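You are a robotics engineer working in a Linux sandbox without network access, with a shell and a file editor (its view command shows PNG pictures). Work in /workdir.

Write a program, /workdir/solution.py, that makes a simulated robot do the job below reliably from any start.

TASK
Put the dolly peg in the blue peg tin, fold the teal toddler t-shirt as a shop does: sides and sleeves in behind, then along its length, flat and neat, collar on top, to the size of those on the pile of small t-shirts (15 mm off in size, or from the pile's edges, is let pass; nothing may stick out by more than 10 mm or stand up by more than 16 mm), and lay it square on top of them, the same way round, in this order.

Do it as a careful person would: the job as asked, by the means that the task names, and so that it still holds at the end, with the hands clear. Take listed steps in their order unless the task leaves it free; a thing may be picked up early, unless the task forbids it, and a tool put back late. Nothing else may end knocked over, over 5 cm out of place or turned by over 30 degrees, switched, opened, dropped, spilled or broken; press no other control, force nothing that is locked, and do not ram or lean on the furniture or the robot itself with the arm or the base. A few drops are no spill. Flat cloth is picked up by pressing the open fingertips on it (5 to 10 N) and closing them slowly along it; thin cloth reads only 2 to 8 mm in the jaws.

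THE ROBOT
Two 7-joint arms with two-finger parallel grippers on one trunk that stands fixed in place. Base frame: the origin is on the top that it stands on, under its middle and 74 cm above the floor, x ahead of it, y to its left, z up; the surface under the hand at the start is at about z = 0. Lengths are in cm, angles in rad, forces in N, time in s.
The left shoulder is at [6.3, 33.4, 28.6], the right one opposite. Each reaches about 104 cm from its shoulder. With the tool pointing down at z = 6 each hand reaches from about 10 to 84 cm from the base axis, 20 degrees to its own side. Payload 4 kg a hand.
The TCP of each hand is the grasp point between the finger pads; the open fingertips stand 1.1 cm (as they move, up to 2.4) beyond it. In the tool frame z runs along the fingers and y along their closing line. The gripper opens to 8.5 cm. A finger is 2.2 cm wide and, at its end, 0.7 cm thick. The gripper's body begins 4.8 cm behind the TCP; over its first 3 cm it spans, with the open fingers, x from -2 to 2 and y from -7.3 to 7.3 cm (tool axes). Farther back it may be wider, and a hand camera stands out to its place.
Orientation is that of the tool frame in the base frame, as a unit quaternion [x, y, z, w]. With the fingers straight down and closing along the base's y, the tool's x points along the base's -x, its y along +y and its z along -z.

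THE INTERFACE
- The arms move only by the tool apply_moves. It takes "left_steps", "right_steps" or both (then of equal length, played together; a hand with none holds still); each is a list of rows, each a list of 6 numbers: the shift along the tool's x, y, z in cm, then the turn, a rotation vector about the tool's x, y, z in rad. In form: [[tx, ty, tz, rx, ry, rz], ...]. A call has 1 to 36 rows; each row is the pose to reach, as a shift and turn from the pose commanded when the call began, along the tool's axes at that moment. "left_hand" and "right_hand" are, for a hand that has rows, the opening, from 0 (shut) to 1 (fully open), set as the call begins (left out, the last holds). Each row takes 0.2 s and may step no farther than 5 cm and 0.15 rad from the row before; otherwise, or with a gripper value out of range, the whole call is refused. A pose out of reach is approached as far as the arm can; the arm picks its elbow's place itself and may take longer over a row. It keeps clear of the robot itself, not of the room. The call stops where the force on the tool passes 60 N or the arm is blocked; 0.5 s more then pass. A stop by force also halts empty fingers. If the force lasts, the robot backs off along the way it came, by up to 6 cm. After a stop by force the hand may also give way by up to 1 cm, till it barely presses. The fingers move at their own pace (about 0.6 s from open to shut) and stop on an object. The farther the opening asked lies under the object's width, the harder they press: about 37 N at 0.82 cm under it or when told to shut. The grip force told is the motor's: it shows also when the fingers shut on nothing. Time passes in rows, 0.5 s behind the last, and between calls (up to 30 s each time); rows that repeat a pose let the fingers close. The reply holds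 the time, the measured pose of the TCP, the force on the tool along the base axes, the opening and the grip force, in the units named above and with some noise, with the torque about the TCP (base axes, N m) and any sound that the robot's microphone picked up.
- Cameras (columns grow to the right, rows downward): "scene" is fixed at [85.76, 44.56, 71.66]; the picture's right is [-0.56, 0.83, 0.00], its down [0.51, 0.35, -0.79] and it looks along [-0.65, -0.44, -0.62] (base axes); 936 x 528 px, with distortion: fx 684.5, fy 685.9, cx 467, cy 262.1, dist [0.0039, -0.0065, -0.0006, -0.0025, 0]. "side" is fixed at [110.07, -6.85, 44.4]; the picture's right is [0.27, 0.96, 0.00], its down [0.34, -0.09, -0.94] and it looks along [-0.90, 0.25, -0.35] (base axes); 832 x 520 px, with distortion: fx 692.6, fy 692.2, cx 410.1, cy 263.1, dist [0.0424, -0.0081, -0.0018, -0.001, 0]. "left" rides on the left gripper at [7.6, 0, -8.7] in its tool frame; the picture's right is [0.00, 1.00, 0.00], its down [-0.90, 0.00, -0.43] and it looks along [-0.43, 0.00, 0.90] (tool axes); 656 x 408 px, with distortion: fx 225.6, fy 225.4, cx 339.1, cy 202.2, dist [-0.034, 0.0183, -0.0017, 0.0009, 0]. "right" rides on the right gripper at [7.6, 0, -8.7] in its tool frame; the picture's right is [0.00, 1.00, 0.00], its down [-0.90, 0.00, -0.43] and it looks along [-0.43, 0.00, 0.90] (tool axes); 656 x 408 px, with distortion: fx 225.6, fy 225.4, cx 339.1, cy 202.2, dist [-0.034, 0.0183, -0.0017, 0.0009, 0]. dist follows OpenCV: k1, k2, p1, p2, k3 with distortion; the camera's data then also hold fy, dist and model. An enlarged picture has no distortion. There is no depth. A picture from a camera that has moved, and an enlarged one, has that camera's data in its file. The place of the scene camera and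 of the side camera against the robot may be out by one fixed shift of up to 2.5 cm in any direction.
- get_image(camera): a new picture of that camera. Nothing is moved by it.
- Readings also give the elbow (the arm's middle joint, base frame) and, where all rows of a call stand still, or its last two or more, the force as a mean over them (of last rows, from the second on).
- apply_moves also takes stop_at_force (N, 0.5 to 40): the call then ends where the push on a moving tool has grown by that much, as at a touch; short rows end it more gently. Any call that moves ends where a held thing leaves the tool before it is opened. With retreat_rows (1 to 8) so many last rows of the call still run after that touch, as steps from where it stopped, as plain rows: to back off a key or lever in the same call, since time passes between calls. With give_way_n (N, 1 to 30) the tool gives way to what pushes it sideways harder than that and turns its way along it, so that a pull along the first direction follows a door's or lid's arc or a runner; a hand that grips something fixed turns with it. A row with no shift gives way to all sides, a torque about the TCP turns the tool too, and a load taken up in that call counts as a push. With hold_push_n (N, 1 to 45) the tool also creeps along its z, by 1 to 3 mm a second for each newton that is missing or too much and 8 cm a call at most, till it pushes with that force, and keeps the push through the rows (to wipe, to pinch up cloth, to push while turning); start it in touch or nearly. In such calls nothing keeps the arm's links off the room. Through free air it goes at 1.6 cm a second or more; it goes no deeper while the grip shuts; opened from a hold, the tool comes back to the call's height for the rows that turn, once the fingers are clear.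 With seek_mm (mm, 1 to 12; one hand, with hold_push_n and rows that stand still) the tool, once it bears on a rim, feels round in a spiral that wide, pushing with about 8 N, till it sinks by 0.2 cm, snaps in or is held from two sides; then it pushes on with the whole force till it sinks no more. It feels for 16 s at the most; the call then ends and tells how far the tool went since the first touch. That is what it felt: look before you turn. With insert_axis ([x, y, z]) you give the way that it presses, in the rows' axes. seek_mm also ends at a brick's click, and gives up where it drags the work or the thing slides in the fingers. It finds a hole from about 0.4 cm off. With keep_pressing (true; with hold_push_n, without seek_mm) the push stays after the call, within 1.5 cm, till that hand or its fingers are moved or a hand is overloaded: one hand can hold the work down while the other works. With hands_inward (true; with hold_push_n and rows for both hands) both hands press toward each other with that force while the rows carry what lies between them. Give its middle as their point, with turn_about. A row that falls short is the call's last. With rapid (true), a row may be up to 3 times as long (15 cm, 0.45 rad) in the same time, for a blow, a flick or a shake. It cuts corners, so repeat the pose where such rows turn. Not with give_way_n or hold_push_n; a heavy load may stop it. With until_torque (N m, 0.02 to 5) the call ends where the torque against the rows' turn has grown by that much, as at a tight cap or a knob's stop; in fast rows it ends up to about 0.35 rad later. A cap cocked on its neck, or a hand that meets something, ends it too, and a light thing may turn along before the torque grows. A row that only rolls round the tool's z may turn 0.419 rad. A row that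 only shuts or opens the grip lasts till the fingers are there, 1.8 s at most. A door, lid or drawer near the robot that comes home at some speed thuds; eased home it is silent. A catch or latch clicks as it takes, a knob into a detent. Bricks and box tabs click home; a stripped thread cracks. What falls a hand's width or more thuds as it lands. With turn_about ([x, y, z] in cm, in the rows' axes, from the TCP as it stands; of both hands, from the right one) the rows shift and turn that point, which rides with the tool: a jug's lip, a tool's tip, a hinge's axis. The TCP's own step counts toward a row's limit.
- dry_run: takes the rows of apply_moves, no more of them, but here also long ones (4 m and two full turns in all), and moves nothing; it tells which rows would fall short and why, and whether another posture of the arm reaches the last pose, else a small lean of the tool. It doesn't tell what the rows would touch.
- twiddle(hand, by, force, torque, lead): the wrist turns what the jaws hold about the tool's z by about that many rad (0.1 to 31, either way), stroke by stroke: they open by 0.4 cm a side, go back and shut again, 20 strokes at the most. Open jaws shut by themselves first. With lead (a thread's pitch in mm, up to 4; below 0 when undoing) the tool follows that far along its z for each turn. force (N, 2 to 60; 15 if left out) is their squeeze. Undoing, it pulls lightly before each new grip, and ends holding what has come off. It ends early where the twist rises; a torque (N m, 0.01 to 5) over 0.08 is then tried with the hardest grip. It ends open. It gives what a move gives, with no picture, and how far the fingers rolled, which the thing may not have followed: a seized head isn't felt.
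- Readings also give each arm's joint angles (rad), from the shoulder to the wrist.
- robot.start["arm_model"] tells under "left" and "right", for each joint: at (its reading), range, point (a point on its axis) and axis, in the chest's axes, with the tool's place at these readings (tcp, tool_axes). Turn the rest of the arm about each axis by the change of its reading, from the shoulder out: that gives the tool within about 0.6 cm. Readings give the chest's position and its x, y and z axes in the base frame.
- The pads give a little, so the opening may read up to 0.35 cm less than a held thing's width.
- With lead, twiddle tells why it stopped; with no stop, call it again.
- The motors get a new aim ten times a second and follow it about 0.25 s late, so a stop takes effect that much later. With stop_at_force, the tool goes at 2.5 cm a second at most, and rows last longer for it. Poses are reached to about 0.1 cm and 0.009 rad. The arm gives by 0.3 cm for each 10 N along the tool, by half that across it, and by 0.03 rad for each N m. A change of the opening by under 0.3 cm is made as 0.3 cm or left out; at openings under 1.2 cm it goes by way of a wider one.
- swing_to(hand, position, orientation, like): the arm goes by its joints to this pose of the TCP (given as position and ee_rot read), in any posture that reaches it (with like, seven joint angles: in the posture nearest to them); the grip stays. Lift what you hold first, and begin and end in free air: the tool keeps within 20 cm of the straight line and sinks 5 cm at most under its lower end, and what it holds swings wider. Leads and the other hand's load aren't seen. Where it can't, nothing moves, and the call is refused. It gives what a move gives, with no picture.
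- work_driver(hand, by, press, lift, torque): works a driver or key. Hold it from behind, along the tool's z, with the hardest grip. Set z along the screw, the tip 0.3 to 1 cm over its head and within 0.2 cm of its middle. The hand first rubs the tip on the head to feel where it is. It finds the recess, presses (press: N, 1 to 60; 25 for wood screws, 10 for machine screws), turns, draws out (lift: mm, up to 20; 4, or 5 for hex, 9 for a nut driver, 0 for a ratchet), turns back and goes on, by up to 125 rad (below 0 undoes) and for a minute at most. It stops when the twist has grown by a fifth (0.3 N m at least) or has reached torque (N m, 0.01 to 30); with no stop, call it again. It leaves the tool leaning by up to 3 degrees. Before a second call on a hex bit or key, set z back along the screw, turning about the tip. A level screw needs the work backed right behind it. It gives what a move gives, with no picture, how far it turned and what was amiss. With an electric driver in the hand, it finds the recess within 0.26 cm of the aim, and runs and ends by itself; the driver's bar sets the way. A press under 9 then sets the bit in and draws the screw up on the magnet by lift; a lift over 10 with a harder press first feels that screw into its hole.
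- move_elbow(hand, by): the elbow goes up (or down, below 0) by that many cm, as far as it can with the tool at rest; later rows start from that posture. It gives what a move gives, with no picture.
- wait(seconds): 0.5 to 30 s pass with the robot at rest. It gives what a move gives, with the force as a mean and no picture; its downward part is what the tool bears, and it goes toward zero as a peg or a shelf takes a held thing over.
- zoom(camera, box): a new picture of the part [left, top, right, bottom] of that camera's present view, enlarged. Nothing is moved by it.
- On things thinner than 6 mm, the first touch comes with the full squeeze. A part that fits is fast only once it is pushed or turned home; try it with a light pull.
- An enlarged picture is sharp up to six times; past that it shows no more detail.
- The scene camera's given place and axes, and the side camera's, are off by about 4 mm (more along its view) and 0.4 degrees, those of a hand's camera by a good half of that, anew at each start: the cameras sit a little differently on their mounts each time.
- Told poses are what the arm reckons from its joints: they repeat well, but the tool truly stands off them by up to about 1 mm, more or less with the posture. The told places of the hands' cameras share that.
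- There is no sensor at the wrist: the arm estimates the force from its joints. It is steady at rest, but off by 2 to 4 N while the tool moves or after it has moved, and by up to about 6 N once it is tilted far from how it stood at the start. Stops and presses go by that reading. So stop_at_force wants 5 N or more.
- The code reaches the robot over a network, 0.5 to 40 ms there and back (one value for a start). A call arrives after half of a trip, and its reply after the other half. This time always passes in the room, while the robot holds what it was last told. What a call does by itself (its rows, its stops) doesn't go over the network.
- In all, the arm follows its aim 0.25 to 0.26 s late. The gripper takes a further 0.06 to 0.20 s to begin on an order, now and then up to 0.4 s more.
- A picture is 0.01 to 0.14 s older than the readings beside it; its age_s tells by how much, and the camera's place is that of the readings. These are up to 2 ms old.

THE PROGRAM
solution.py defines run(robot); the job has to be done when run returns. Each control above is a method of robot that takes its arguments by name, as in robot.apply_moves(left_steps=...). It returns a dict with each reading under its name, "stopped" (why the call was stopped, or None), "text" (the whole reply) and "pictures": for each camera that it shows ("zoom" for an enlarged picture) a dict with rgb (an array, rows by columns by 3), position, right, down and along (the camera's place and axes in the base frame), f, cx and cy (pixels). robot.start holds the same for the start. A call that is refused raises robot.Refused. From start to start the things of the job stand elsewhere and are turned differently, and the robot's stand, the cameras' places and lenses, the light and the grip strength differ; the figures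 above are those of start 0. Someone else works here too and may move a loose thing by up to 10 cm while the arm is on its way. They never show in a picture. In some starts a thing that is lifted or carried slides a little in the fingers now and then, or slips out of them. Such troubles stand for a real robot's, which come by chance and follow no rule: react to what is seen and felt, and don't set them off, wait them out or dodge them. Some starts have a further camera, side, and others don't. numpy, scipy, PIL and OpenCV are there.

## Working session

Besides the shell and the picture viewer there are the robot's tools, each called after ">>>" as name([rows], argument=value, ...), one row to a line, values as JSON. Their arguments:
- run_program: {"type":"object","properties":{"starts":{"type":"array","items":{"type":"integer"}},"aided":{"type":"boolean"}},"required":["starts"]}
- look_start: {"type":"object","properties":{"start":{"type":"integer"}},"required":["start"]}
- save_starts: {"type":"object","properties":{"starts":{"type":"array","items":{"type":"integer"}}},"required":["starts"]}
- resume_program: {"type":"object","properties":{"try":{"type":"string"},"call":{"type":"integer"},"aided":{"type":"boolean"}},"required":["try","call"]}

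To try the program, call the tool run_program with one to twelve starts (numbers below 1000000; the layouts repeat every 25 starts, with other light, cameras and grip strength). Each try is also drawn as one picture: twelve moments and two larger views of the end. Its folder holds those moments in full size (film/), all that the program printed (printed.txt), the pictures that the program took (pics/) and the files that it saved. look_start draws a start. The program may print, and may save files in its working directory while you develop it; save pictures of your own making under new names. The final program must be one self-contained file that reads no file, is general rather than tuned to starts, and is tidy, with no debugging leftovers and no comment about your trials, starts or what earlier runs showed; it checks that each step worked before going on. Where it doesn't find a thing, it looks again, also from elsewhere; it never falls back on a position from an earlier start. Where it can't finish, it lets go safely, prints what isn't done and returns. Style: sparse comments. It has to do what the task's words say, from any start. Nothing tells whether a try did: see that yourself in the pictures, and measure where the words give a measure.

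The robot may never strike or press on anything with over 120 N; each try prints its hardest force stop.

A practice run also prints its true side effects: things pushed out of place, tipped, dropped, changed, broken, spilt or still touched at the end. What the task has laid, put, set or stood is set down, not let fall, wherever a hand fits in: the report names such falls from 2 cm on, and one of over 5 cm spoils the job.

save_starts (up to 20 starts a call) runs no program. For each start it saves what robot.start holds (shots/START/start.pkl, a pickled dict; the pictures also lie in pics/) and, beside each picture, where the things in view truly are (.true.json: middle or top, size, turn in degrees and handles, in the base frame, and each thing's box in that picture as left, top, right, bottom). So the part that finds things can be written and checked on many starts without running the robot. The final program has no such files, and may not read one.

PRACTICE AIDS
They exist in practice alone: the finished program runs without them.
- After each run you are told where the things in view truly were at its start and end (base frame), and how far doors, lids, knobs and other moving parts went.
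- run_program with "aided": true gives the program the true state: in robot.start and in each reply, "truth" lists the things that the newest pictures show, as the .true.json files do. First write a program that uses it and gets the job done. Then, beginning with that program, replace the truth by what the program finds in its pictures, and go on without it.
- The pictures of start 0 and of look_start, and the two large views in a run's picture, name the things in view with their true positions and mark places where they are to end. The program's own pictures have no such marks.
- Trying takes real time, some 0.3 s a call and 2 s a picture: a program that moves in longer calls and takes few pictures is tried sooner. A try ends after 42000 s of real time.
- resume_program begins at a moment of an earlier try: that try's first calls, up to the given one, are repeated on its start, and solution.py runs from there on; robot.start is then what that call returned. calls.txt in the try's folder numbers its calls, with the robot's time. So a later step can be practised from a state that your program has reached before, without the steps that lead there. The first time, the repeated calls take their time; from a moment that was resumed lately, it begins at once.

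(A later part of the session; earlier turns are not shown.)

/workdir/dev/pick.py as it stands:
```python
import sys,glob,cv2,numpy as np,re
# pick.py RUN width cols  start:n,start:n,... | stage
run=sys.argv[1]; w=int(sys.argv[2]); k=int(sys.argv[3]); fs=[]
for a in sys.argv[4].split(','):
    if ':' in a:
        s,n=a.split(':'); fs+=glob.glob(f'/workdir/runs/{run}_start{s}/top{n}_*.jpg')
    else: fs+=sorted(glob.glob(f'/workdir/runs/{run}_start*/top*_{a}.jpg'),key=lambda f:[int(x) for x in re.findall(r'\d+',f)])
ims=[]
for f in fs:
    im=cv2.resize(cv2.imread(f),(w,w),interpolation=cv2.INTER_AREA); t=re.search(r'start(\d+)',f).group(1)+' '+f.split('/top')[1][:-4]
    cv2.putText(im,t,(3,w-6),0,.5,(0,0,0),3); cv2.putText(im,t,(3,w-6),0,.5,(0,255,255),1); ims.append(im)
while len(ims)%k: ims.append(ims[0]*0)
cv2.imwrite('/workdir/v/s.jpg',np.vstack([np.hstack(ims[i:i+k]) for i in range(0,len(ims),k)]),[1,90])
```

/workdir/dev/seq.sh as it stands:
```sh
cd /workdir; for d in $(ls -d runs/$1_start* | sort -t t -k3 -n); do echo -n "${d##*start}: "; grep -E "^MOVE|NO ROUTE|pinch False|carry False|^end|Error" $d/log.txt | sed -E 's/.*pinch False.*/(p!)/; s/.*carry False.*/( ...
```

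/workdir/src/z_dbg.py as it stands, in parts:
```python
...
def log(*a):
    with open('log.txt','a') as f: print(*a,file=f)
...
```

>>> run_program(starts=[550,551,553,555,557,560,561,564,566,567,569,570], aided=true)

```text
start 550: the program ran to its end; ended at 1321 s after 629 calls; force stops 0; side effects: none; picture: runs/037_start550/film.png
truly, at the start (base frame, cm): dolly peg middle [49.2, -2.4, 0.8], turned -30.0 degrees; peg tin top [42.7, 11.6, 0.4], turned 165.0 degrees; teal toddler t-shirt middle [10.7, 15.0, 2.3], its own corners (two of the hem, then the upper outer ends) [[6.9, 6.7, 0.2], [15.8, 8.7, 1.5], [21.1, 14.0, 1.1], [0.6, 18.4, 0.1]], the middle of its top edge [20.0, 21.4, 1.5], 24% lying open; folded red t-shirt middle [27.5, -19.0, 3.0], turned -65.0 degrees; blue peg tin middle [42.7, 11.6, 1.8], turned 165.0 degrees; folded cream t-shirt middle [28.1, -19.6, 1.0], turned -68.0 degrees
truly, at the end (base frame, cm): dolly peg middle [42.8, 12.0, 1.2], turned -17.0 degrees; peg tin top [42.8, 11.7, 0.4], turned 163.0 degrees; teal toddler t-shirt middle [27.0, -21.5, 5.2], its own corners (two of the hem, then the upper outer ends) [[34.5, -12.6, 5.1], [35.9, -24.9, 4.8], [29.9, -17.9, 4.6], [30.1, -23.6, 5.9]], the middle of its top edge [36.6, -19.7, 4.4], 30% lying open; folded red t-shirt middle [28.2, -21.8, 3.0], turned -81.0 degrees; folded cream t-shirt middle [27.8, -21.2, 1.0], turned -74.0 degrees
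The peg is in the tin and the t-shirt lies folded on the pile.

start 551: the program ran to its end; ended at 1281 s after 601 calls; force stops 0; side effects: none; picture: runs/037_start551/film.png
truly, at the start (base frame, cm): dolly peg middle [50.2, 8.6, 0.8], turned 22.0 degrees; peg tin top [46.1, 21.7, 0.4], turned 7.0 degrees; teal toddler t-shirt middle [22.0, -3.5, 2.3], its own corners (two of the hem, then the upper outer ends) [[22.3, -12.6, 0.2], [29.4, -6.9, 1.5], [31.7, 0.3, 1.1], [11.4, -5.1, 0.1]], the middle of its top edge [27.3, 6.4, 1.5], 24% lying open; folded red t-shirt middle [48.3, -9.8, 3.0], turned -21.0 degrees; folded cream t-shirt middle [49.2, -9.9, 1.0], turned -24.0 degrees; blue peg tin middle [46.1, 21.7, 1.8], turned 7.0 degrees
truly, at the end (base frame, cm): dolly peg middle [46.3, 21.8, 1.2], turned 6.0 degrees; peg tin top [46.4, 21.6, 0.4], turned 6.0 degrees; teal toddler t-shirt middle [49.2, -13.8, 5.1], its own corners (two of the hem, then the upper outer ends) [[44.6, -2.2, 4.4], [56.6, -7.4, 4.5], [46.2, -8.8, 6.0], [54.0, -14.2, 5.0]], the middle of its top edge [51.1, -3.4, 4.2], 29% lying open; blue peg tin middle [46.4, 21.6, 1.8], turned 6.0 degrees
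The peg is in the tin and the t-shirt lies folded on the pile.

start 553: the program ran to its end; ended at 452 s after 226 calls; force stops 0; side effects: none; picture: runs/037_start553/film.png
truly, at the start (base frame, cm): dolly peg middle [49.0, -4.2, 0.8], turned -53.0 degrees; peg tin top [48.9, 13.3, 0.4], turned -58.0 degrees; teal toddler t-shirt middle [18.5, 3.2, 2.3], its own corners (two of the hem, then the upper outer ends) [[13.3, -4.3, 0.2], [22.4, -3.8, 1.5], [28.5, 0.5, 1.1], [9.0, 8.3, 0.1]], the middle of its top edge [28.7, 8.0, 1.5], 24% lying open; folded red t-shirt middle [30.3, -14.7, 3.0], turned -68.0 degrees; blue peg tin middle [48.9, 13.3, 1.8], turned -58.0 degrees; folded cream t-shirt middle [30.9, -15.4, 1.0], turned -70.0 degrees
truly, at the end (base frame, cm): dolly peg middle [4.9, 52.4, 1.2], turned -116.0 degrees; peg tin top [5.8, 51.6, 0.4], turned -116.0 degrees; teal toddler t-shirt middle [27.9, -15.6, 5.2], its own corners (two of the hem, then the upper outer ends) [[35.9, -6.1, 5.4], [40.0, -15.1, 4.9], [26.6, -9.7, 5.0], [30.4, -18.1, 5.5]], the middle of its top edge [36.4, -13.2, 5.5], 27% lying open
truly, parts that move: brown carton back top flap turns from 90 (shut) to 0 (open) degrees: 0 at the start, 0 to 0 on the way, 0 at the end; brown carton right wall turns from 90 (shut) to 0 (open) degrees: 2 at the start, 2 to 2 on the way, 2 at the end; brown carton back wall turns from 90 (shut) to 0 (open) degrees: 178 at the start, 178 to 178 on the way, 178 at the end; brown carton right bottom flap turns from 90 (shut) to 0 (open) degrees: -0 at the start, -0 to -0 on the way, -0 at the end
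Not finished (the tin could not be put back): the t-shirt is not neatly folded on the pile; the tin is not back in its place.

start 555: the program ran to its end; ended at 1364 s after 602 calls; force stops 0; side effects: none; picture: runs/037_start555/film.png
truly, at the start (base frame, cm): dolly peg middle [35.5, -10.1, 0.8], turned -48.0 degrees; peg tin top [45.9, -4.5, 0.4], turned -40.0 degrees; teal toddler t-shirt middle [15.4, 9.6, 2.3], its own corners (two of the hem, then the upper outer ends) [[13.8, 0.8, 0.2], [22.0, 4.9, 1.5], [25.7, 11.3, 1.1], [4.7, 10.3, 0.1]], the middle of its top edge [22.7, 18.2, 1.5], 24% lying open; blue peg tin middle [45.9, -4.5, 1.8], turned -40.0 degrees; folded red t-shirt middle [16.7, -12.8, 3.0], turned -59.0 degrees; folded cream t-shirt middle [17.4, -13.2, 1.0], turned -62.0 degrees
truly, at the end (base frame, cm): dolly peg middle [45.2, -4.3, 1.2], turned -39.0 degrees; peg tin top [45.3, -4.2, 0.4], turned -40.0 degrees; teal toddler t-shirt middle [13.5, -12.7, 5.5], its own corners (two of the hem, then the upper outer ends) [[16.5, -1.1, 4.5], [20.8, -9.7, 4.7], [13.8, -9.1, 5.3], [18.4, -12.0, 5.9]], the middle of its top edge [18.8, -4.8, 4.4], 27% lying open; blue peg tin middle [45.3, -4.2, 1.8], turned -40.0 degrees; folded red t-shirt middle [15.2, -10.8, 3.0], turned -40.0 degrees; folded cream t-shirt middle [17.4, -13.1, 1.0], turned -61.0 degrees
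Not finished (dev limit): the t-shirt is not neatly folded on the pile.

start 557: the program ran to its end; ended at 1455 s after 709 calls; force stops 0; side effects: none; picture: runs/037_start557/film.png
truly, at the start (base frame, cm): dolly peg middle [42.3, -6.6, 0.8], turned -35.0 degrees; peg tin top [43.5, 9.6, 0.4], turned -52.0 degrees; teal toddler t-shirt middle [12.9, 9.8, 2.3], its own corners (two of the hem, then the upper outer ends) [[8.6, 1.8, 0.2], [17.6, 3.3, 1.5], [23.2, 8.3, 1.1], [2.9, 13.7, 0.1]], the middle of its top edge [22.4, 15.7, 1.5], 24% lying open; folded red t-shirt middle [20.6, -16.9, 3.0], turned -54.0 degrees; blue peg tin middle [43.5, 9.6, 1.8], turned -52.0 degrees; folded cream t-shirt middle [21.4, -17.2, 1.0], turned -57.0 degrees
truly, at the end (base frame, cm): dolly peg middle [44.6, 10.1, 1.2], turned -53.0 degrees; peg tin top [44.0, 10.0, 0.4], turned -53.0 degrees; teal toddler t-shirt middle [18.5, -20.1, 5.2], its own corners (two of the hem, then the upper outer ends) [[22.9, -7.7, 4.5], [27.5, -19.2, 6.2], [18.6, -17.4, 5.9], [22.1, -23.3, 5.1]], the middle of its top edge [24.7, -13.2, 5.0], 28% lying open
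The peg is in the tin and the t-shirt lies folded on the pile.

start 560: the program ran to its end; ended at 701 s after 337 calls; force stops 0; side effects: none; picture: runs/037_start560/film.png
truly, at the start (base frame, cm): dolly peg middle [37.4, -3.6, 0.8], turned 154.0 degrees; peg tin top [49.4, 3.7, 0.4], turned -47.0 degrees; teal toddler t-shirt middle [14.1, 9.4, 2.3], its own corners (two of the hem, then the upper outer ends) [[10.0, 1.3, 0.2], [19.0, 3.0, 1.5], [24.5, 8.2, 1.1], [4.0, 13.1, 0.1]], the middle of its top edge [23.5, 15.6, 1.5], 24% lying open; blue peg tin middle [49.4, 3.7, 1.8], turned -47.0 degrees; folded red t-shirt middle [21.5, -18.0, 3.0], turned -29.0 degrees; folded cream t-shirt middle [22.0, -17.6, 1.0], turned -31.0 degrees
truly, at the end (base frame, cm): dolly peg middle [48.1, 4.1, 1.2], turned 134.0 degrees; peg tin top [49.0, 3.0, 0.4], turned -46.0 degrees; teal toddler t-shirt middle [20.7, -19.3, 5.1], its own corners (two of the hem, then the upper outer ends) [[17.8, -6.5, 4.1], [29.0, -14.0, 4.3], [19.6, -13.5, 5.2], [24.2, -20.1, 4.7]], the middle of its top edge [24.1, -9.8, 4.2], 30% lying open
The peg is in the tin and the t-shirt lies folded on the pile.

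start 561: the program ran to its end; ended at 1422 s after 650 calls; force stops 0; side effects: none; picture: runs/037_start561/film.png
truly, at the start (base frame, cm): dolly peg middle [38.3, -21.7, 0.8], turned -42.0 degrees; peg tin top [48.2, -18.5, 0.4], turned -22.0 degrees; teal toddler t-shirt middle [9.9, -16.0, 2.3], its own corners (two of the hem, then the upper outer ends) [[3.0, -22.0, 0.2], [12.0, -23.8, 1.5], [19.0, -21.1, 1.1], [2.0, -8.8, 0.1]], the middle of its top edge [20.9, -13.9, 1.5], 24% lying open; folded red t-shirt middle [22.6, -43.9, 3.0], turned -22.0 degrees; folded cream t-shirt middle [23.0, -43.4, 1.0], turned -25.0 degrees; blue peg tin middle [48.2, -18.5, 1.8], turned -22.0 degrees
truly, at the end (base frame, cm): dolly peg middle [49.3, -18.7, 1.2], turned -22.0 degrees; peg tin top [48.2, -18.7, 0.4], turned -23.0 degrees; teal toddler t-shirt middle [28.4, -5.7, 0.4], its own corners (two of the hem, then the upper outer ends) [[34.3, -29.5, 0.2], [8.3, -18.5, 1.3], [12.5, 7.7, 0.1], [52.8, -5.3, 0.7]], the middle of its top edge [34.4, 10.5, 0.2], 97% lying open; blue peg tin middle [48.2, -18.7, 1.8], turned -23.0 degrees
truly, parts that move: brown carton right top flap turns from 90 (shut) to 0 (open) degrees: -0 at the start, -0 to -0 on the way, -0 at the end; brown carton back top flap turns from 90 (shut) to 0 (open) degrees: 0 at the start, 0 to 0 on the way, 0 at the end; brown carton right wall turns from 90 (shut) to 0 (open) degrees: 2 at the start, 2 to 2 on the way, 2 at the end
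Not finished (dev limit): the t-shirt is not neatly folded on the pile.

start 564: the program ran to its end; ended at 1399 s after 635 calls; force stops 0; side effects: none; picture: runs/037_start564/film.png
truly, at the start (base frame, cm): dolly peg middle [42.7, -6.4, 0.8], turned -51.0 degrees; peg tin top [48.3, 6.8, 0.4], turned -13.0 degrees; teal toddler t-shirt middle [16.7, 5.7, 2.3], its own corners (two of the hem, then the upper outer ends) [[14.0, -3.1, 0.2], [22.6, 0.2, 1.5], [27.1, 6.2, 1.1], [6.1, 7.6, 0.1]], the middle of its top edge [24.9, 13.4, 1.5], 24% lying open; folded red t-shirt middle [29.3, -15.7, 3.0], turned -50.0 degrees; blue peg tin middle [48.3, 6.8, 1.8], turned -13.0 degrees; folded cream t-shirt middle [30.1, -15.9, 1.0], turned -52.0 degrees
truly, at the end (base frame, cm): dolly peg middle [48.1, 7.0, 1.2], turned -12.0 degrees; peg tin top [48.1, 7.0, 0.4], turned -12.0 degrees; teal toddler t-shirt middle [28.9, -15.9, 5.0], its own corners (two of the hem, then the upper outer ends) [[34.4, -6.4, 5.5], [40.4, -13.5, 4.6], [27.3, -11.8, 4.9], [33.2, -15.1, 5.4]], the middle of its top edge [36.1, -10.0, 5.1], 29% lying open
truly, parts that move: brown carton right wall turns from 90 (shut) to 0 (open) degrees: 2 at the start, 2 to 2 on the way, 2 at the end
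The peg is in the tin and the t-shirt lies folded on the pile.

start 566: the program ran to its end; ended at 1168 s after 550 calls; force stops 0; side effects: none; picture: runs/037_start566/film.png
truly, at the start (base frame, cm): dolly peg middle [47.5, -3.6, 0.8], turned 141.0 degrees; peg tin top [53.0, 8.3, 0.4], turned -73.0 degrees; teal toddler t-shirt middle [10.7, 12.6, 2.3], its own corners (two of the hem, then the upper outer ends) [[7.4, 4.2, 0.2], [16.2, 6.7, 1.5], [21.1, 12.3, 1.1], [0.4, 15.4, 0.1]], the middle of its top edge [19.5, 19.7, 1.5], 24% lying open; folded red t-shirt middle [25.8, -12.7, 3.0], turned -30.0 degrees; folded cream t-shirt middle [26.4, -12.3, 1.0], turned -32.0 degrees; blue peg tin middle [53.0, 8.3, 1.8], turned -73.0 degrees
truly, at the end (base frame, cm): dolly peg middle [52.9, 8.1, 1.2], turned 108.0 degrees; peg tin top [52.7, 8.1, 0.4], turned -72.0 degrees; teal toddler t-shirt middle [25.2, -18.7, 5.1], its own corners (two of the hem, then the upper outer ends) [[22.4, -6.2, 4.9], [32.2, -12.0, 5.1], [22.2, -14.3, 5.5], [30.1, -20.2, 5.0]], the middle of its top edge [26.6, -9.0, 4.8], 28% lying open
truly, parts that move: brown carton right top flap turns from 90 (shut) to 0 (open) degrees: -0 at the start, -0 to -0 on the way, -0 at the end; brown carton back top flap turns from 90 (shut) to 0 (open) degrees: 0 at the start, 0 to 0 on the way, 0 at the end; brown carton right wall turns from 90 (shut) to 0 (open) degrees: 2 at the start, 2 to 2 on the way, 2 at the end; brown carton right bottom flap turns from 90 (shut) to 0 (open) degrees: -0 at the start, -0 to -0 on the way, -0 at the end; brown carton back wall turns from 90 (shut) to 0 (open) degrees: 178 at the start, 178 to 178 on the way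, 178 at the end; brown carton back bottom flap turns from 90 (shut) to 0 (open) degrees: 0 at the start, 0 to 0 on the way, 0 at the end; brown carton front top flap turns from 90 (shut) to 0 (open) degrees: 0 at the start, 0 to 0 on the way, 0 at the end; brown carton left top flap turns from 90 (shut) to 0 (open) degrees: 0 at the start, 0 to 0 on the way, 0 at the end
The peg is in the tin and the t-shirt lies folded on the pile.

start 567: the program ran to its end; ended at 1317 s after 663 calls; force stops 0; side effects: none; picture: runs/037_start567/film.png
truly, at the start (base frame, cm): dolly peg middle [40.7, -11.6, 0.8], turned -38.0 degrees; peg tin top [40.7, 2.8, 0.4], turned 115.0 degrees; teal toddler t-shirt middle [15.0, 8.9, 2.3], its own corners (two of the hem, then the upper outer ends) [[11.1, 0.7, 0.2], [20.1, 2.6, 1.5], [25.4, 7.9, 1.1], [4.9, 12.4, 0.1]], the middle of its top edge [24.3, 15.3, 1.5], 24% lying open; blue peg tin middle [40.7, 2.8, 1.8], turned 115.0 degrees; folded red t-shirt middle [19.4, -14.5, 3.0], turned -59.0 degrees; folded cream t-shirt middle [20.1, -15.0, 1.0], turned -61.0 degrees
truly, at the end (base frame, cm): dolly peg middle [40.8, 3.0, 1.2], turned -63.0 degrees; peg tin top [40.8, 3.0, 0.4], turned 116.0 degrees; teal toddler t-shirt middle [25.8, -1.8, 2.2], its own corners (two of the hem, then the upper outer ends) [[13.8, 2.1, 0.2], [18.1, -6.6, 4.8], [21.8, -0.3, 2.0], [25.3, -4.7, 2.3]], the middle of its top edge [17.5, -1.3, 2.2], 29% lying open; blue peg tin middle [40.8, 3.0, 1.8], turned 116.0 degrees; folded red t-shirt middle [17.2, -13.9, 3.0], turned -42.0 degrees
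truly, parts that move: brown carton right wall turns from 90 (shut) to 0 (open) degrees: 2 at the start, 2 to 2 on the way, 2 at the end; brown carton right top flap turns from 90 (shut) to 0 (open) degrees: -0 at the start, -0 to -0 on the way, -0 at the end; brown carton right bottom flap turns from 90 (shut) to 0 (open) degrees: -0 at the start, -0 to -0 on the way, -0 at the end; brown carton back wall turns from 90 (shut) to 0 (open) degrees: 178 at the start, 178 to 178 on the way, 178 at the end; brown carton back top flap turns from 90 (shut) to 0 (open) degrees: 0 at the start, 0 to 0 on the way, 0 at the end; brown carton back bottom flap turns from 90 (shut) to 0 (open) degrees: 0 at the start, 0 to 0 on the way, 0 at the end
Not finished (the pile is not found): the t-shirt is not neatly folded on the pile.

start 569: the program ran to its end; ended at 1253 s after 541 calls; force stops 0; side effects: none; picture: runs/037_start569/film.png
truly, at the start (base frame, cm): dolly peg middle [37.0, -7.7, 0.8], turned -21.0 degrees; peg tin top [58.1, 3.8, 0.4], turned -53.0 degrees; teal toddler t-shirt middle [18.0, 6.9, 2.3], its own corners (two of the hem, then the upper outer ends) [[12.1, 0.0, 0.2], [21.3, -0.5, 1.5], [27.8, 3.2, 1.1], [9.1, 13.0, 0.1]], the middle of its top edge [28.6, 10.7, 1.5], 24% lying open; folded red t-shirt middle [22.4, -19.3, 3.0], turned -80.0 degrees; folded cream t-shirt middle [22.5, -20.1, 1.0], turned -83.0 degrees; blue peg tin middle [58.1, 3.8, 1.8], turned -53.0 degrees
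truly, at the end (base frame, cm): dolly peg middle [57.2, 3.7, 1.2], turned -51.0 degrees; peg tin top [58.9, 2.2, 0.4], turned -51.0 degrees; teal toddler t-shirt middle [25.6, 9.5, 0.5], its own corners (two of the hem, then the upper outer ends) [[39.6, -9.4, 0.2], [46.2, 18.5, 1.2], [24.6, 33.1, 1.3], [12.8, -10.7, 1.1]], the middle of its top edge [25.2, 9.7, 0.6], 74% lying open
Not finished (dev limit): the t-shirt is not neatly folded on the pile.

start 570: the program ran to its end; ended at 493 s after 272 calls; force stops 0; side effects: none; picture: runs/037_start570/film.png
truly, at the start (base frame, cm): dolly peg middle [48.1, 3.8, 0.8], turned 28.0 degrees; peg tin top [42.1, 18.6, 0.4], turned 180.0 degrees; teal toddler t-shirt middle [21.3, 2.5, 2.3], its own corners (two of the hem, then the upper outer ends) [[22.8, -6.4, 0.2], [29.0, 0.2, 1.5], [30.4, 7.6, 1.1], [11.0, -0.4, 0.1]], the middle of its top edge [25.3, 13.1, 1.5], 24% lying open; folded red t-shirt middle [41.7, -13.4, 3.0], turned 2.0 degrees; blue peg tin middle [42.1, 18.6, 1.8], turned 180.0 degrees; folded cream t-shirt middle [42.3, -12.7, 1.0], turned 0.0 degrees
truly, at the end (base frame, cm): dolly peg middle [41.1, 19.3, 1.2], turned -1.0 degrees; peg tin top [41.3, 19.2, 0.4], turned 179.0 degrees; teal toddler t-shirt middle [41.8, -14.6, 5.2], its own corners (two of the hem, then the upper outer ends) [[32.8, -5.0, 3.8], [49.6, -4.6, 4.6], [38.1, -10.2, 5.9], [46.0, -14.9, 5.0]], the middle of its top edge [40.9, -5.2, 4.5], 30% lying open; blue peg tin middle [41.3, 19.2, 1.8], turned 179.0 degrees
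The peg is in the tin and the t-shirt lies folded on the pile.
```

```bash
cd /workdir; sh dev/seq.sh 037; python3 dev/stat.py 037 m | cut -c1-900
```

```text
550: kite kite hung kite hung cuffs open open open open open open open open open open side strip packet stacked kite kite hung cuffs open open open side strip packet stacked end 6604 The peg is in the tin and the t-shirt lies folded on the pil
551: kite hung cuffs open open side open side kite hung open open cuffs open open open open open open cuffs open open open open side open side strip packet stacked end 6490 The peg is in the tin and the t-shirt lies folded on the pil
553: kite hung cuffs open open side strip packet stacked end 2618 Not finished (the tin could not be put back): the t-shirt is
555: NR kite kite hung open side (c!) open open side strip packet NR kite hung cuffs open open open side open open side open open open open side open open kite hung open side strip packet stacked end 6989 Not finished (dev limit): the t-shirt is not neatly folded o
557: kite hung cuffs open open open open open open open open open open side strip NR NR packet stacked kite hung cuffs kite hung cuffs kite hung cuffs open side strip packet stacked end 7140 The peg is in the tin and the t-shirt lies folded on the pil
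560: kite kite hung side strip open kite kite hung cuffs open side strip NR NR packet stacked end 4067 The peg is in the tin and the t-shirt lies folded on the pil
561: kite NR kite kite hung kite hung cuffs open open open open open open side side strip packet stacked NR kite (p!) NR kite (p!) NR kite NR kite hung kite kite kite hung kite hung cuffs open open open open open open end 6737 Not finished (dev limit): the t-shirt is not neatly folded o
564: kite hung cuffs open open side (c!) open open open open open open open open side open open side open side side side open cuffs open side open side strip packet stacked stacked end 6881 The peg is in the tin and the t-shirt lies folded on the pil
566: kite hung cuffs open open NR kite hung open open open side NR open NR open open open open open open NR NR cuffs open open side open side strip packet stacked end 6053 The peg is in the tin and the t-shirt lies folded on the pil
567: kite hung cuffs kite hung cuffs open open open open open side strip NR packet stacked kite kite hung open open open side open open side side strip packet end 6258 Not finished (the pile is not found): the t-shirt is not nea
569: kite hung cuffs kite hung cuffs open open open open open open open open open open open open open side strip NR packet stacked kite kite hung kite hung cuffs open side kite hung cuffs end 6946 Not finished (dev limit): the t-shirt is not neatly folded o
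570: kite kite hung side strip packet stacked end 2660 The peg is in the tin and the t-shirt lies folded on the pil
550 None
    side 1° 7.6 m0.35 t2.8 | strip [17.2,38.1] r0.6 t3.3 | packet [17.6,19.9] r0.2 t3.4 | stacked [17.1,18.8] r1.3 t8.1 off [-0.9,0.1] max 2.0 | side -0° 8.9 m0.36 t2.4 | strip [17.5,38.7] r0.6 t2.6 | packet [17.9,19.7] r0.3 t3.3 | stacked [17.2,19.1] r0.9 t7.9 off [-0.5,0.4] max 1.5 | H/3.3/1.9 | H/2.8/1.9 | H/2.6/1.8
551 None
    side 5° 7.3 m1.16 t3.7 | side -74° 3.0 m1.23 t3.4 | side 6° 7.0 m0.64 t2.9 | side 3° 7.8 m0.43 t3.1 | strip [17.3,37.7] r0.7 t3.2 | packet [18.0,19.6] r0.2 t4.0 | stacked [17.7,19.6] r0.2 t7.7 off [-0.2,0.1] max 0.3 | H/3.0/2.1 | H/2.4/1.6
553 None
    side 1° 9.3 m0.30 t2.5 | strip [16.7,38.9] r0.5 t2.9 | packet [16.9,20.5] r0.2 t4.0 | stacked [16.4,19.0] r1.0 t7.6 off [-0.2,-0.4] max 1.0
555 None
    side 2° 7.3 m0.26 t3.6 | strip [16.7,38.8] r0.7 t3.4 | packet [17.2,19.8] r0.4 t3.3 | side 6° 7.0 m0.97 t5.1 | side 6° 7.6 m1.04 t4.7 | side 4° 6.8 m1.09 t5.4 | side 4° 7.6 m0.44 t3.6 | strip [16.2,38.3] r1.1 t3.7 | packet [17.1,19.6] r0.8 t5.1 | stacked [17.1,19.4] r0.9 t8.2 off [-0.6,-1.2] max 2.0
557 None
    side 3° 9.1 m0.26 t2.4 | strip [17.3,39.2] r0.5 t3.1 | packet [17.5,20.0] r0.2 t3.5 | stacked [17.4,19.3] r0.5 t7.7 off [-0.3,-0.1] max 0.9 | H/3.2/2.1 | H/2.9/1.9 | H/2.7/1.8 | H/7.0/1.8 | side 2° 9.4 m0.30 t2.8 | strip [17.7,38.7] r1.2 t2.8 | packet [17.4,21.1] r0.3 t4.1 | stacked [17.8,19.4] r0.9 t7.7 off [-0.5,-0.1] max 1.2 | H/3.0/1.9 | H/2.3/1.6
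560 None
    side 4° 9.8 m0.23 t2.2 | strip [18.0,38.6] r1.4 t3.8 | side 4° 8.2 m0.25 t2.4 | strip [17.5,39.3] r0.5 t3.4 | packet [17.8,19.8] r0.5 t4.0 | stacked [18.4,19.7] r0.2 t7.5 off [-0.2,-0.0] max 0.8 | H/3.1/1.9 | H/2.5/1.7
561 None
    side 5° 8.4 m0.20 t2.6 | side -2° 8.3 m0.36 t2.7 | strip [17.4,39.0] r0.6 t2.8 | packet [18.3,19.7] r0.6 t4.4 | stacked [21.0,19.3] r0.8 t8.9 off [-0.4,-0.4] max 2.2 | stacked [21.0,19.3] r0.8 t8.9 off [-0.4,-0.4] max 2.3 | stacked [21.1,19.3] r0.8 t8.8 off [-0.8,-0.4] max 3.1
564 None
    side -1° 9.8 m0.88 t3.5 | side 0° 7.8 m0.75 t4.5 | side 0° 8.6 m0.66 t3.2 | side 7° 9.1 m0.36 t2.9 | side -3° 8.4 m1.04 t3.3 | side 3° 8.6 m0.98 t3.6 | side -0° 9.1 m0.19 t2.3 | strip [17.6,38.8] r0.3 t2.8 | packet [17.8,19.8] r0.3 t3.4 | stacked [16.8,18.9] r0.4 t8.5 off [-0.8,-0.2] max 2.0 | stacked [17.9,19.1] r0.7 t7.2 off [-0.4,0.8] max 1.6 | H/2.9/1.9 | H/2.8/2.0 | H/2.6/1.8 | H/2.0/1.2
566 None
    side 1° 8.1 m0.71 t5.8 | side 4° 8.6 m0.24 t2.1 | strip [16.9,39.2] r0.8 t2.6 | packet [17.6,20.6] r0.3 t3.7 | stacked [17.3,19.7] r0.4 t7.7 off [-0.4,0.4] max 0.8 | H/3.4/2.4 | H/2.8/2.0 | H/2.6/1.8 | H/2.7/2.1
567 None
    side 2° 8.4 m0.19 t2.4 | strip [17.4,38.7] r0.5 t3.7 | packet [17.2,20.0] r0.2 t4.3 | stacked [16.9,18.5] r0.4 t7.7 off [0.1,-0.0] max 1.0 | H/6.6/2.2 | H/6.7/1.7 | H/6.6/1.6 | H/6.6/1.5 | side 3° 8.4 m1.09 t3.9 | side 2° 7.1 m0.52 t4.3 | side 1° 7.6 m0.48 t7.1 | strip [17.2,37.7] r0.7 t7.0 | packet [18.3,19.6] r0.5 t6.5
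569 None
    side -3° 9.9 m0.28 t2.2 | strip [17.0,39.3] r0.4 t3.1 | packet [17.1,20.2] r0.2 t3.9 | stacked [16.9,18.9] r1.6 t7.6 off [-0.1,-1.5] max 2.5 | side -1° 9.2 m1.41 t3.7
570 None
    side 2° 8.0 m0.20 t2.3 | strip [16.7,39.1] r0.5 t2.8 | packet [17.1,20.3] r0.2 t4.2 | stacked [18.0,19.5] r0.9 t7.7 off [0.0,0.2] max 0.9 | H/3.4/2.3 | H/2.9/2.1 | H/2.7/2.0
```

```bash
cd /workdir && cat > dev/pilemv.py <<'E'
import sys,glob,re,ast,numpy as np
for d in sorted(glob.glob(f'/workdir/runs/{sys.argv[1]}_start*')):
    L=open(d+'/log.txt').read().split('\n'); last=None; out=[]; n=0; mv=[]
    for l in L:
        m=re.match(r"pile .* true \[([-\d.]+), ([-\d.]+), [-\d.]+\] ([-\d.]+)",l); cur=None
        if m: cur=tuple(map(float,m.groups()))
        s=re.search(r'SEE (\d+)',l)
        if s: n=int(s.group(1))
        if l.startswith('MOVE'): mv.append(f'{n}{l[5:]}')
        m=re.search(r"'red': \(\[([-\d.]+), ([-\d.]+)\], ([-\d.]+)\)",l)
        if m: cur=tuple(map(float,m.groups()))
        if cur:
            if last and (np.hypot(cur[0]-last[0],cur[1]-last[1])>0.4 or abs(cur[2]-last[2])>2): out.append(f"{'+'.join(mv)}:{np.round(np.subtract(cur,last),1).tolist()}")
            last=cur; mv=[]
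    print(d[-3:],' '.join(out).replace(', ',','))
E
python3 dev/pilemv.py 037; python3 dev/pilemv.py 035
```

```text
550 13open:[1.8,-0.7,-11.0] 18side:[-1.4,-1.8,0.0] 28open:[0.3,-0.3,-5.0]
551 10kite:[-0.7,-0.3,8.0] 26side:[1.5,-1.6,-2.0] 27open+28side:[0.8,-0.7,-1.0]
553 
555 21open:[-1.1,1.5,15.0] 24open:[-0.4,0.5,4.0]
557 7open:[-0.5,-0.1,5.0] 9open:[-0.4,-0.2,3.0] 10open:[0.3,-1.1,0.0] 33packet:[0.1,-1.0,-8.0]
560 
561 17packet:[0.0,-0.6,0.0] 20kite:[-0.3,0.1,3.0]
564 
566 7kite:[0.6,0.0,-7.0] 9open:[-1.0,1.6,10.0] 19open:[-0.1,-0.6,-1.0] 21side:[1.2,-3.3,6.0] 22open:[-0.3,-2.2,5.0] 23side:[-0.3,-0.5,0.0]
567 24open:[-1.8,1.0,19.0] 30strip:[-0.3,-0.3,-2.0]
569 12open:[-1.5,-0.4,-3.0] 24kite:[0.6,-0.5,-7.0]
570 
475 
476 
478 
479 
480 
482 
485 
486 12kite+13hung+14kite+15hung+16cuffs+17open+18side:[0.9,-1.5,1.0]
491 19kite:[0.1,-0.4,-3.0]
492 
495 
497 
```

```bash
cd /workdir && python3 dev/pick.py 037 270 6 $(python3 -c "print(','.join([f'550:{i}' for i in range(7,19)]+[f'569:{i}' for i in range(7,19)]))") && grep -E "SEE|lie |corners miss|MOVE|plan " runs/037_start550/log.txt | sed -n 30,85p | cut -c1-140 | sed -E 's/\| l .*//'
```

```text
        corners miss [[0.6, 0.9], [0.4, 0.1]] cover [[-19.8, -0.9], [-19.8, -0.3]] creased True
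   plan open 34 routes cost 2.1 best: total 1 own 0 later 0 cpu 55
MOVE open
[ 2294r 366.4s] SEE 9 open  
        lie [26.9, 8.3] 7 crease 26.5 16.0 misfit 0.37
        corners miss [[0.3, 2.1], [0.3, 6.6]] cover [[-30.2, -30.2], [-20.2, 7.2]] creased True
   plan open 28 routes cost 3.4 best: total 1 own 1 later 0 cpu 59
MOVE open
[ 2520r 408.7s] SEE 10 open  
        lie [35.5, 4.9] 147 crease 83.8 12.3 misfit 0.75
        corners miss [[0.8, 1.8], [0.6, 1.6]] cover [[-25.8, -7.6], [-24.7, -0.0]] creased True
   plan open 35 routes cost 2.2 best: total 1 own 0 later 0 cpu 66
MOVE open
[ 2668r 441.9s] SEE 11 open  
        lie [29.1, 9.0] 14 crease -170.8 16.7 misfit 0.44
        corners miss [[0.3, 3.8], [1.5, 4.0]] cover [[0.3, 2.6], [-27.7, -37.3]] creased True
   plan open 29 routes cost 2.3 best: total 1 own 0 later 0 cpu 70
MOVE open
[ 2865r 478.7s] SEE 12 open  
        lie [34.2, 6.3] 151 crease 65.6 13.6 misfit 0.96
        corners miss [[0.6, 3.7], [1.5, 3.6]] cover [[-29.9, -16.3], [-20.2, -1.7]] creased True
   plan open 30 routes cost 2.1 best: total 1 own 0 later 0 cpu 75
MOVE open
[ 3014r 507.9s] SEE 13 open  
        lie [34.9, 4.5] 150 crease 82.5 9.1 misfit 0.84
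        corners miss [[0.9, 4.5], [0.6, 0.3]] cover [[-19.9, -3.4], [-18.5, -3.0]] creased True
   plan open 35 routes cost 2.1 best: total 1 own 0 later 0 cpu 83
MOVE open
[ 3157r 540.2s] SEE 14 open  
        lie [28.7, 5.1] 15 crease -0.2 12.6 misfit 0.62
        corners miss [[0.2, 3.2], [3.8, 8.9]] cover [[-25.2, -25.3], [0.2, 8.6]] creased True
   plan open 24 routes cost 3.3 best: total 1 own 1 later 0 cpu 87
MOVE open
[ 3334r 578.9s] SEE 15 open  
        lie [36.5, 7.7] 153 crease 79.0 15.0 misfit 0.61
        corners miss [[0.5, 2.4], [1.7, 1.5]] cover [[-32.4, -14.2], [-28.7, -1.7]] creased True
   plan open 34 routes cost 2.1 best: total 1 own 0 later 0 cpu 94
MOVE open
[ 3471r 609.4s] SEE 16 open  
        lie [29.8, 7.8] 15 crease -169.2 16.8 misfit 0.47
        corners miss [[3.7, 3.9], [0.4, 2.6]] cover [[0.5, 2.2], [-27.0, -38.2]] creased True
   plan open 29 routes cost 2.2 best: total 1 own 0 later 0 cpu 98
MOVE open
[ 3671r 648.2s] SEE 17 open  
        lie [34.6, 5.5] 152 crease 69.1 14.7 misfit 0.62
        corners miss [[0.3, 0.8], [0.4, 2.3]] cover [[-31.9, -17.1], [-24.4, -1.0]] creased True
   plan open 35 routes cost 2.1 best: total 1 own 0 later 0 cpu 106
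MOVE open
[ 3813r 679.8s] SEE 18 open  
        lie [28.9, 7.8] 13 crease 0.0 50.0 misfit 0.23
        corners miss [[0.1, 0.2], [0.5, 1.7]] cover [[-30.0, -30.0], [-30.0, -30.0]] creased False
   plan side 24 routes cost 5.6 best: total 3 own 1 later 2 cpu 116
   plan side 25 routes cost 4.7 best: total 4 own 0 later 3 cpu 125
MOVE side
[ 4038r 734.7s] SEE 19 side  
        lie [36.5, 0.1] 137 crease -178.9 7.6 misfit 0.35
```

View /workdir/v/s.jpg

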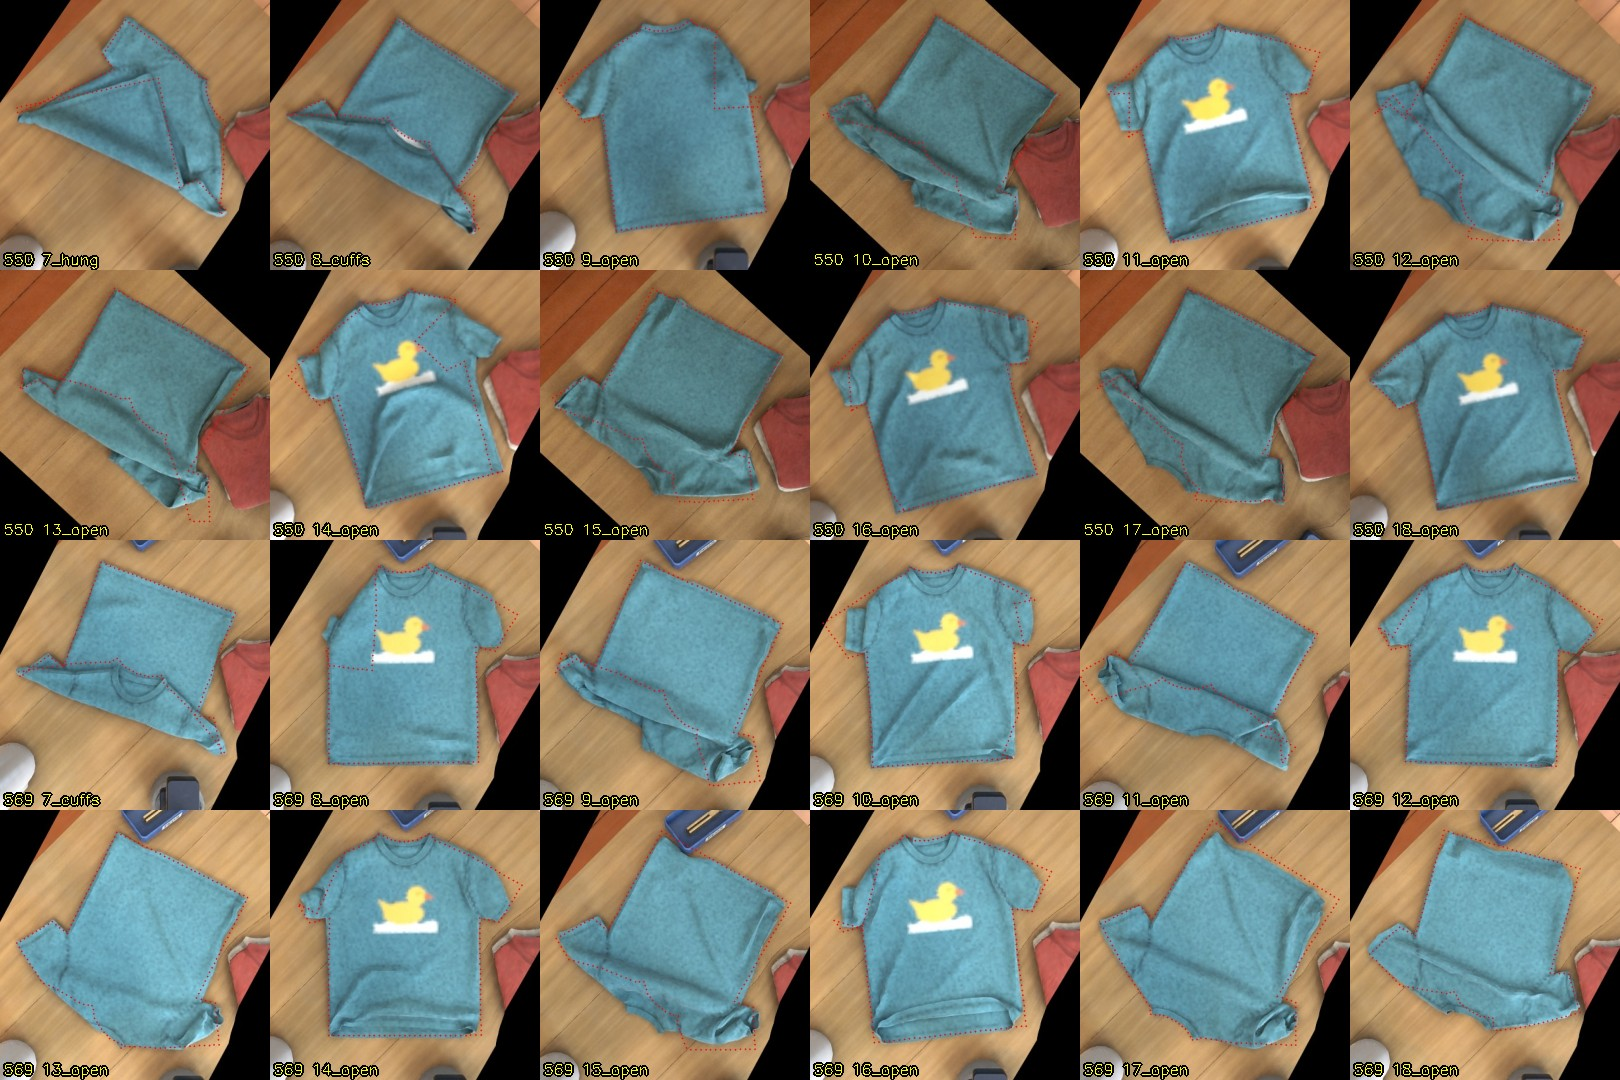

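```bash
cd /workdir && python3 dev/pick.py 037 235 7 side; cat dev/tuck.py; python3 dev/tuck.py 036 | tail -30 | cut -c1-220
```

```text
import sys,glob,re,ast,numpy as np,math
for run in sys.argv[1].split(','):
  for d in sorted(glob.glob(f'/workdir/runs/{run}_start*')):
    T=open(d+'/log.txt').read(); parts=re.split(r'\n(?=\[[^\n]*SEE )',T)
    def st(p):
        t=re.search(r'tee (\[\[.*?\]\]) neck (\[.*?\])',p); a=re.search(r'print (\d+)',p); l=re.search(r'lie \[(.*?)\] ([-\d]+) crease ([-\d.]+) ([-\d.]+) misfit ([\d.]+)',p)
        return t and l and dict(c=np.array(eval(t.group(1))),pr=int(a.group(1)),cen=np.array(eval(l.group(1))),ang=float(l.group(2)),cr=float(l.group(3)),mis=float(l.group(5)),n=re.search(r'SEE (\d+)',p).group(1))
    for a,b in zip(parts[1:],parts[2:]):
        mv=re.findall(r'\nMOVE (\w+)',a)
        if not mv or mv[-1] not in('side','open') or 'carry True' not in a: continue
        A,B=st(a),st(b)
        if not A or not B: continue
        P=ast.literal_eval(re.findall(r'pinch True (\{.*?\})',a)[-1]); Q=ast.literal_eval(re.findall(r'carry True (\{.*?\})',a)[-1])
        who={s:int(np.argmin(np.linalg.norm(A['c'][:,:2]-P[s][:2],axis=1))) for s in P}
        if max(who.values())<2: continue
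        h=[s for s in who if who[s]<2]
        if not h: continue
        h=h[0]; free=1-who[h]; an=math.radians(B['ang']); dd=B['c'][free,:2]-B['cen']; loc=np.array([dd@[math.sin(an),-math.cos(an)],dd@[math.cos(an),math.sin(an)]])
        miss=np.hypot(abs(loc[0])-14.5,loc[1]+18.5)
        print((re.findall(r'VAR (\S+ \S+)',a) or ['- -'])[-1].ljust(8),run,d[-3:],B['n'].rjust(2),mv[-1],'was','UP  ' if A['pr']>12 else 'down','hemhand',h[0],f"turn {Q[h][3]-P[h][3]:5.1f} ang {B['ang']:4.0f} cen {B['cen']} corner {loc.round(1)} z {B['c'][free,2]} miss {miss:.1f} {'TUCK' if miss>2.5 else ''} mis {B['mis']}")
0 10     036 534 10 open was UP   hemhand l turn  -1.7 ang  196 cen [40.8 10.2] corner [ -9.  -14.3] z 0.2 miss 6.9 TUCK mis 0.45
0 5      036 534 12 open was down hemhand l turn   0.8 ang  252 cen [38.4  7.7] corner [-14.4 -18.4] z 0.6 miss 0.2  mis 0.38
0.13 5   036 534 13 open was down hemhand l turn  -0.6 ang  194 cen [38.3  8.3] corner [ 13.8 -17.3] z 0.2 miss 1.4  mis 0.35
0.26 5   036 534 14 open was UP   hemhand l turn   2.0 ang  323 cen [38.2  3.9] corner [ 13.6 -18. ] z 0.8 miss 1.0  mis 0.37
0.26 10  036 534 15 open was UP   hemhand l turn  -1.2 ang  234 cen [38.1 10.1] corner [ 13.9 -18.8] z 0.8 miss 0.7  mis 0.33
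0.38 5   036 534 16 open was down hemhand l turn   2.0 ang  327 cen [38.6  2.7] corner [-14.1 -17.5] z 1.2 miss 1.0  mis 0.63
0 10     036 534 17 open was down hemhand l turn   0.5 ang  322 cen [37.   7.1] corner [ 12.3 -14. ] z 0.2 miss 5.0 TUCK mis 0.5
0 5      036 534 18 open was UP   hemhand l turn   0.6 ang   31 cen [40.5  6.8] corner [-13.9 -16.6] z 1.2 miss 2.0  mis 0.33
0.13 5   036 534 19 open was down hemhand r turn   1.9 ang  132 cen [36.5  6.5] corner [-13.4 -18.2] z 1.0 miss 1.1  mis 0.34
0.26 5   036 534 20 open was down hemhand r turn  -0.2 ang  116 cen [43.6 -2.2] corner [ -3.2 -17. ] z 0.5 miss 11.4 TUCK mis 1.07
0.26 10  036 534 22 open was down hemhand l turn  -0.0 ang  341 cen [34.   7.1] corner [ 13.9 -18.6] z 0.6 miss 0.6  mis 0.29
0.38 5   036 534 23 open was UP   hemhand l turn  -2.1 ang  198 cen [41.7 12.8] corner [-14.2 -17.2] z 0.2 miss 1.3  mis 0.66
0 10     036 534 24 open was UP   hemhand l turn   1.9 ang  340 cen [33.6  7.7] corner [ -9.7 -14.7] z 0.8 miss 6.2 TUCK mis 0.47
0 5      036 534 25 open was down hemhand l turn  -2.2 ang  211 cen [39.6 10.4] corner [-10.3 -16. ] z 0.7 miss 4.9 TUCK mis 0.47
0.13 5   036 546  6 open was down hemhand l turn  -0.9 ang  299 cen [38.1  4.7] corner [ 14.4 -19.3] z 0.2 miss 0.8  mis 0.69
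0.26 5   036 546  7 open was down hemhand l turn  -0.1 ang  283 cen [38.3  2.2] corner [ 14.1 -17.9] z 0.2 miss 0.7  mis 0.27
0.26 10  036 546  8 open was UP   hemhand l turn  -0.1 ang  288 cen [36.8  4.9] corner [ 13.9 -18.3] z 0.2 miss 0.6  mis 0.3
0.38 5   036 546  9 open was UP   hemhand l turn   1.4 ang   19 cen [38.1  5.6] corner [-13.7 -17.7] z 1.4 miss 1.1  mis 0.56
0 10     036 546 10 open was down hemhand r turn   2.5 ang  157 cen [39.2 10. ] corner [-14.2 -17.8] z 0.2 miss 0.8  mis 0.32
0.26 5   036 546 13 open was down hemhand r turn  -0.8 ang  128 cen [40.7 -2.2] corner [ 14.5 -18.4] z 0.2 miss 0.1  mis 0.49
0.26 10  036 546 14 open was down hemhand r turn  -2.2 ang  345 cen [32.4  6.6] corner [ 11.2 -17.6] z 0.2 miss 3.4 TUCK mis 0.39
0.38 5   036 546 15 open was UP   hemhand l turn   0.1 ang  336 cen [37.3  4.4] corner [ 14.1 -18.4] z 1.0 miss 0.4  mis 0.35
0 5      036 546 17 open was down hemhand r turn   1.4 ang   70 cen [37.1  1.8] corner [-13.8 -16.7] z 0.5 miss 1.9  mis 0.34
0.13 5   036 546 18 open was down hemhand r turn  -0.1 ang   57 cen [39.6  1.4] corner [-12.5 -17.2] z 1.0 miss 2.4  mis 0.49
0.26 5   036 546 19 open was down hemhand r turn   0.5 ang   68 cen [37.6  1.6] corner [ 13.8 -17.9] z 0.4 miss 0.9  mis 0.34
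0.26 10  036 546 20 open was UP   hemhand r turn   1.2 ang  154 cen [38.1  2.6] corner [-14.  -17.9] z 1.1 miss 0.8  mis 0.39
0.38 5   036 546 21 open was down hemhand r turn  -2.8 ang  347 cen [36.8  5.7] corner [ 13.8 -18.3] z 0.4 miss 0.8  mis 0.44
0 10     036 546 22 open was UP   hemhand r turn   1.2 ang   59 cen [38.5  0.2] corner [ -8.4 -16.5] z 1.1 miss 6.4 TUCK mis 0.58
0 5      036 546 24 open was UP   hemhand l turn  -1.7 ang  277 cen [37.4  1. ] corner [-12.7 -17.7] z 0.2 miss 1.9  mis 0.46
0.13 5   036 546 25 open was down hemhand l turn  -0.5 ang  222 cen [38.7  2.2] corner [ 12.5 -18.3] z 0.2 miss 2.0  mis 0.41
```

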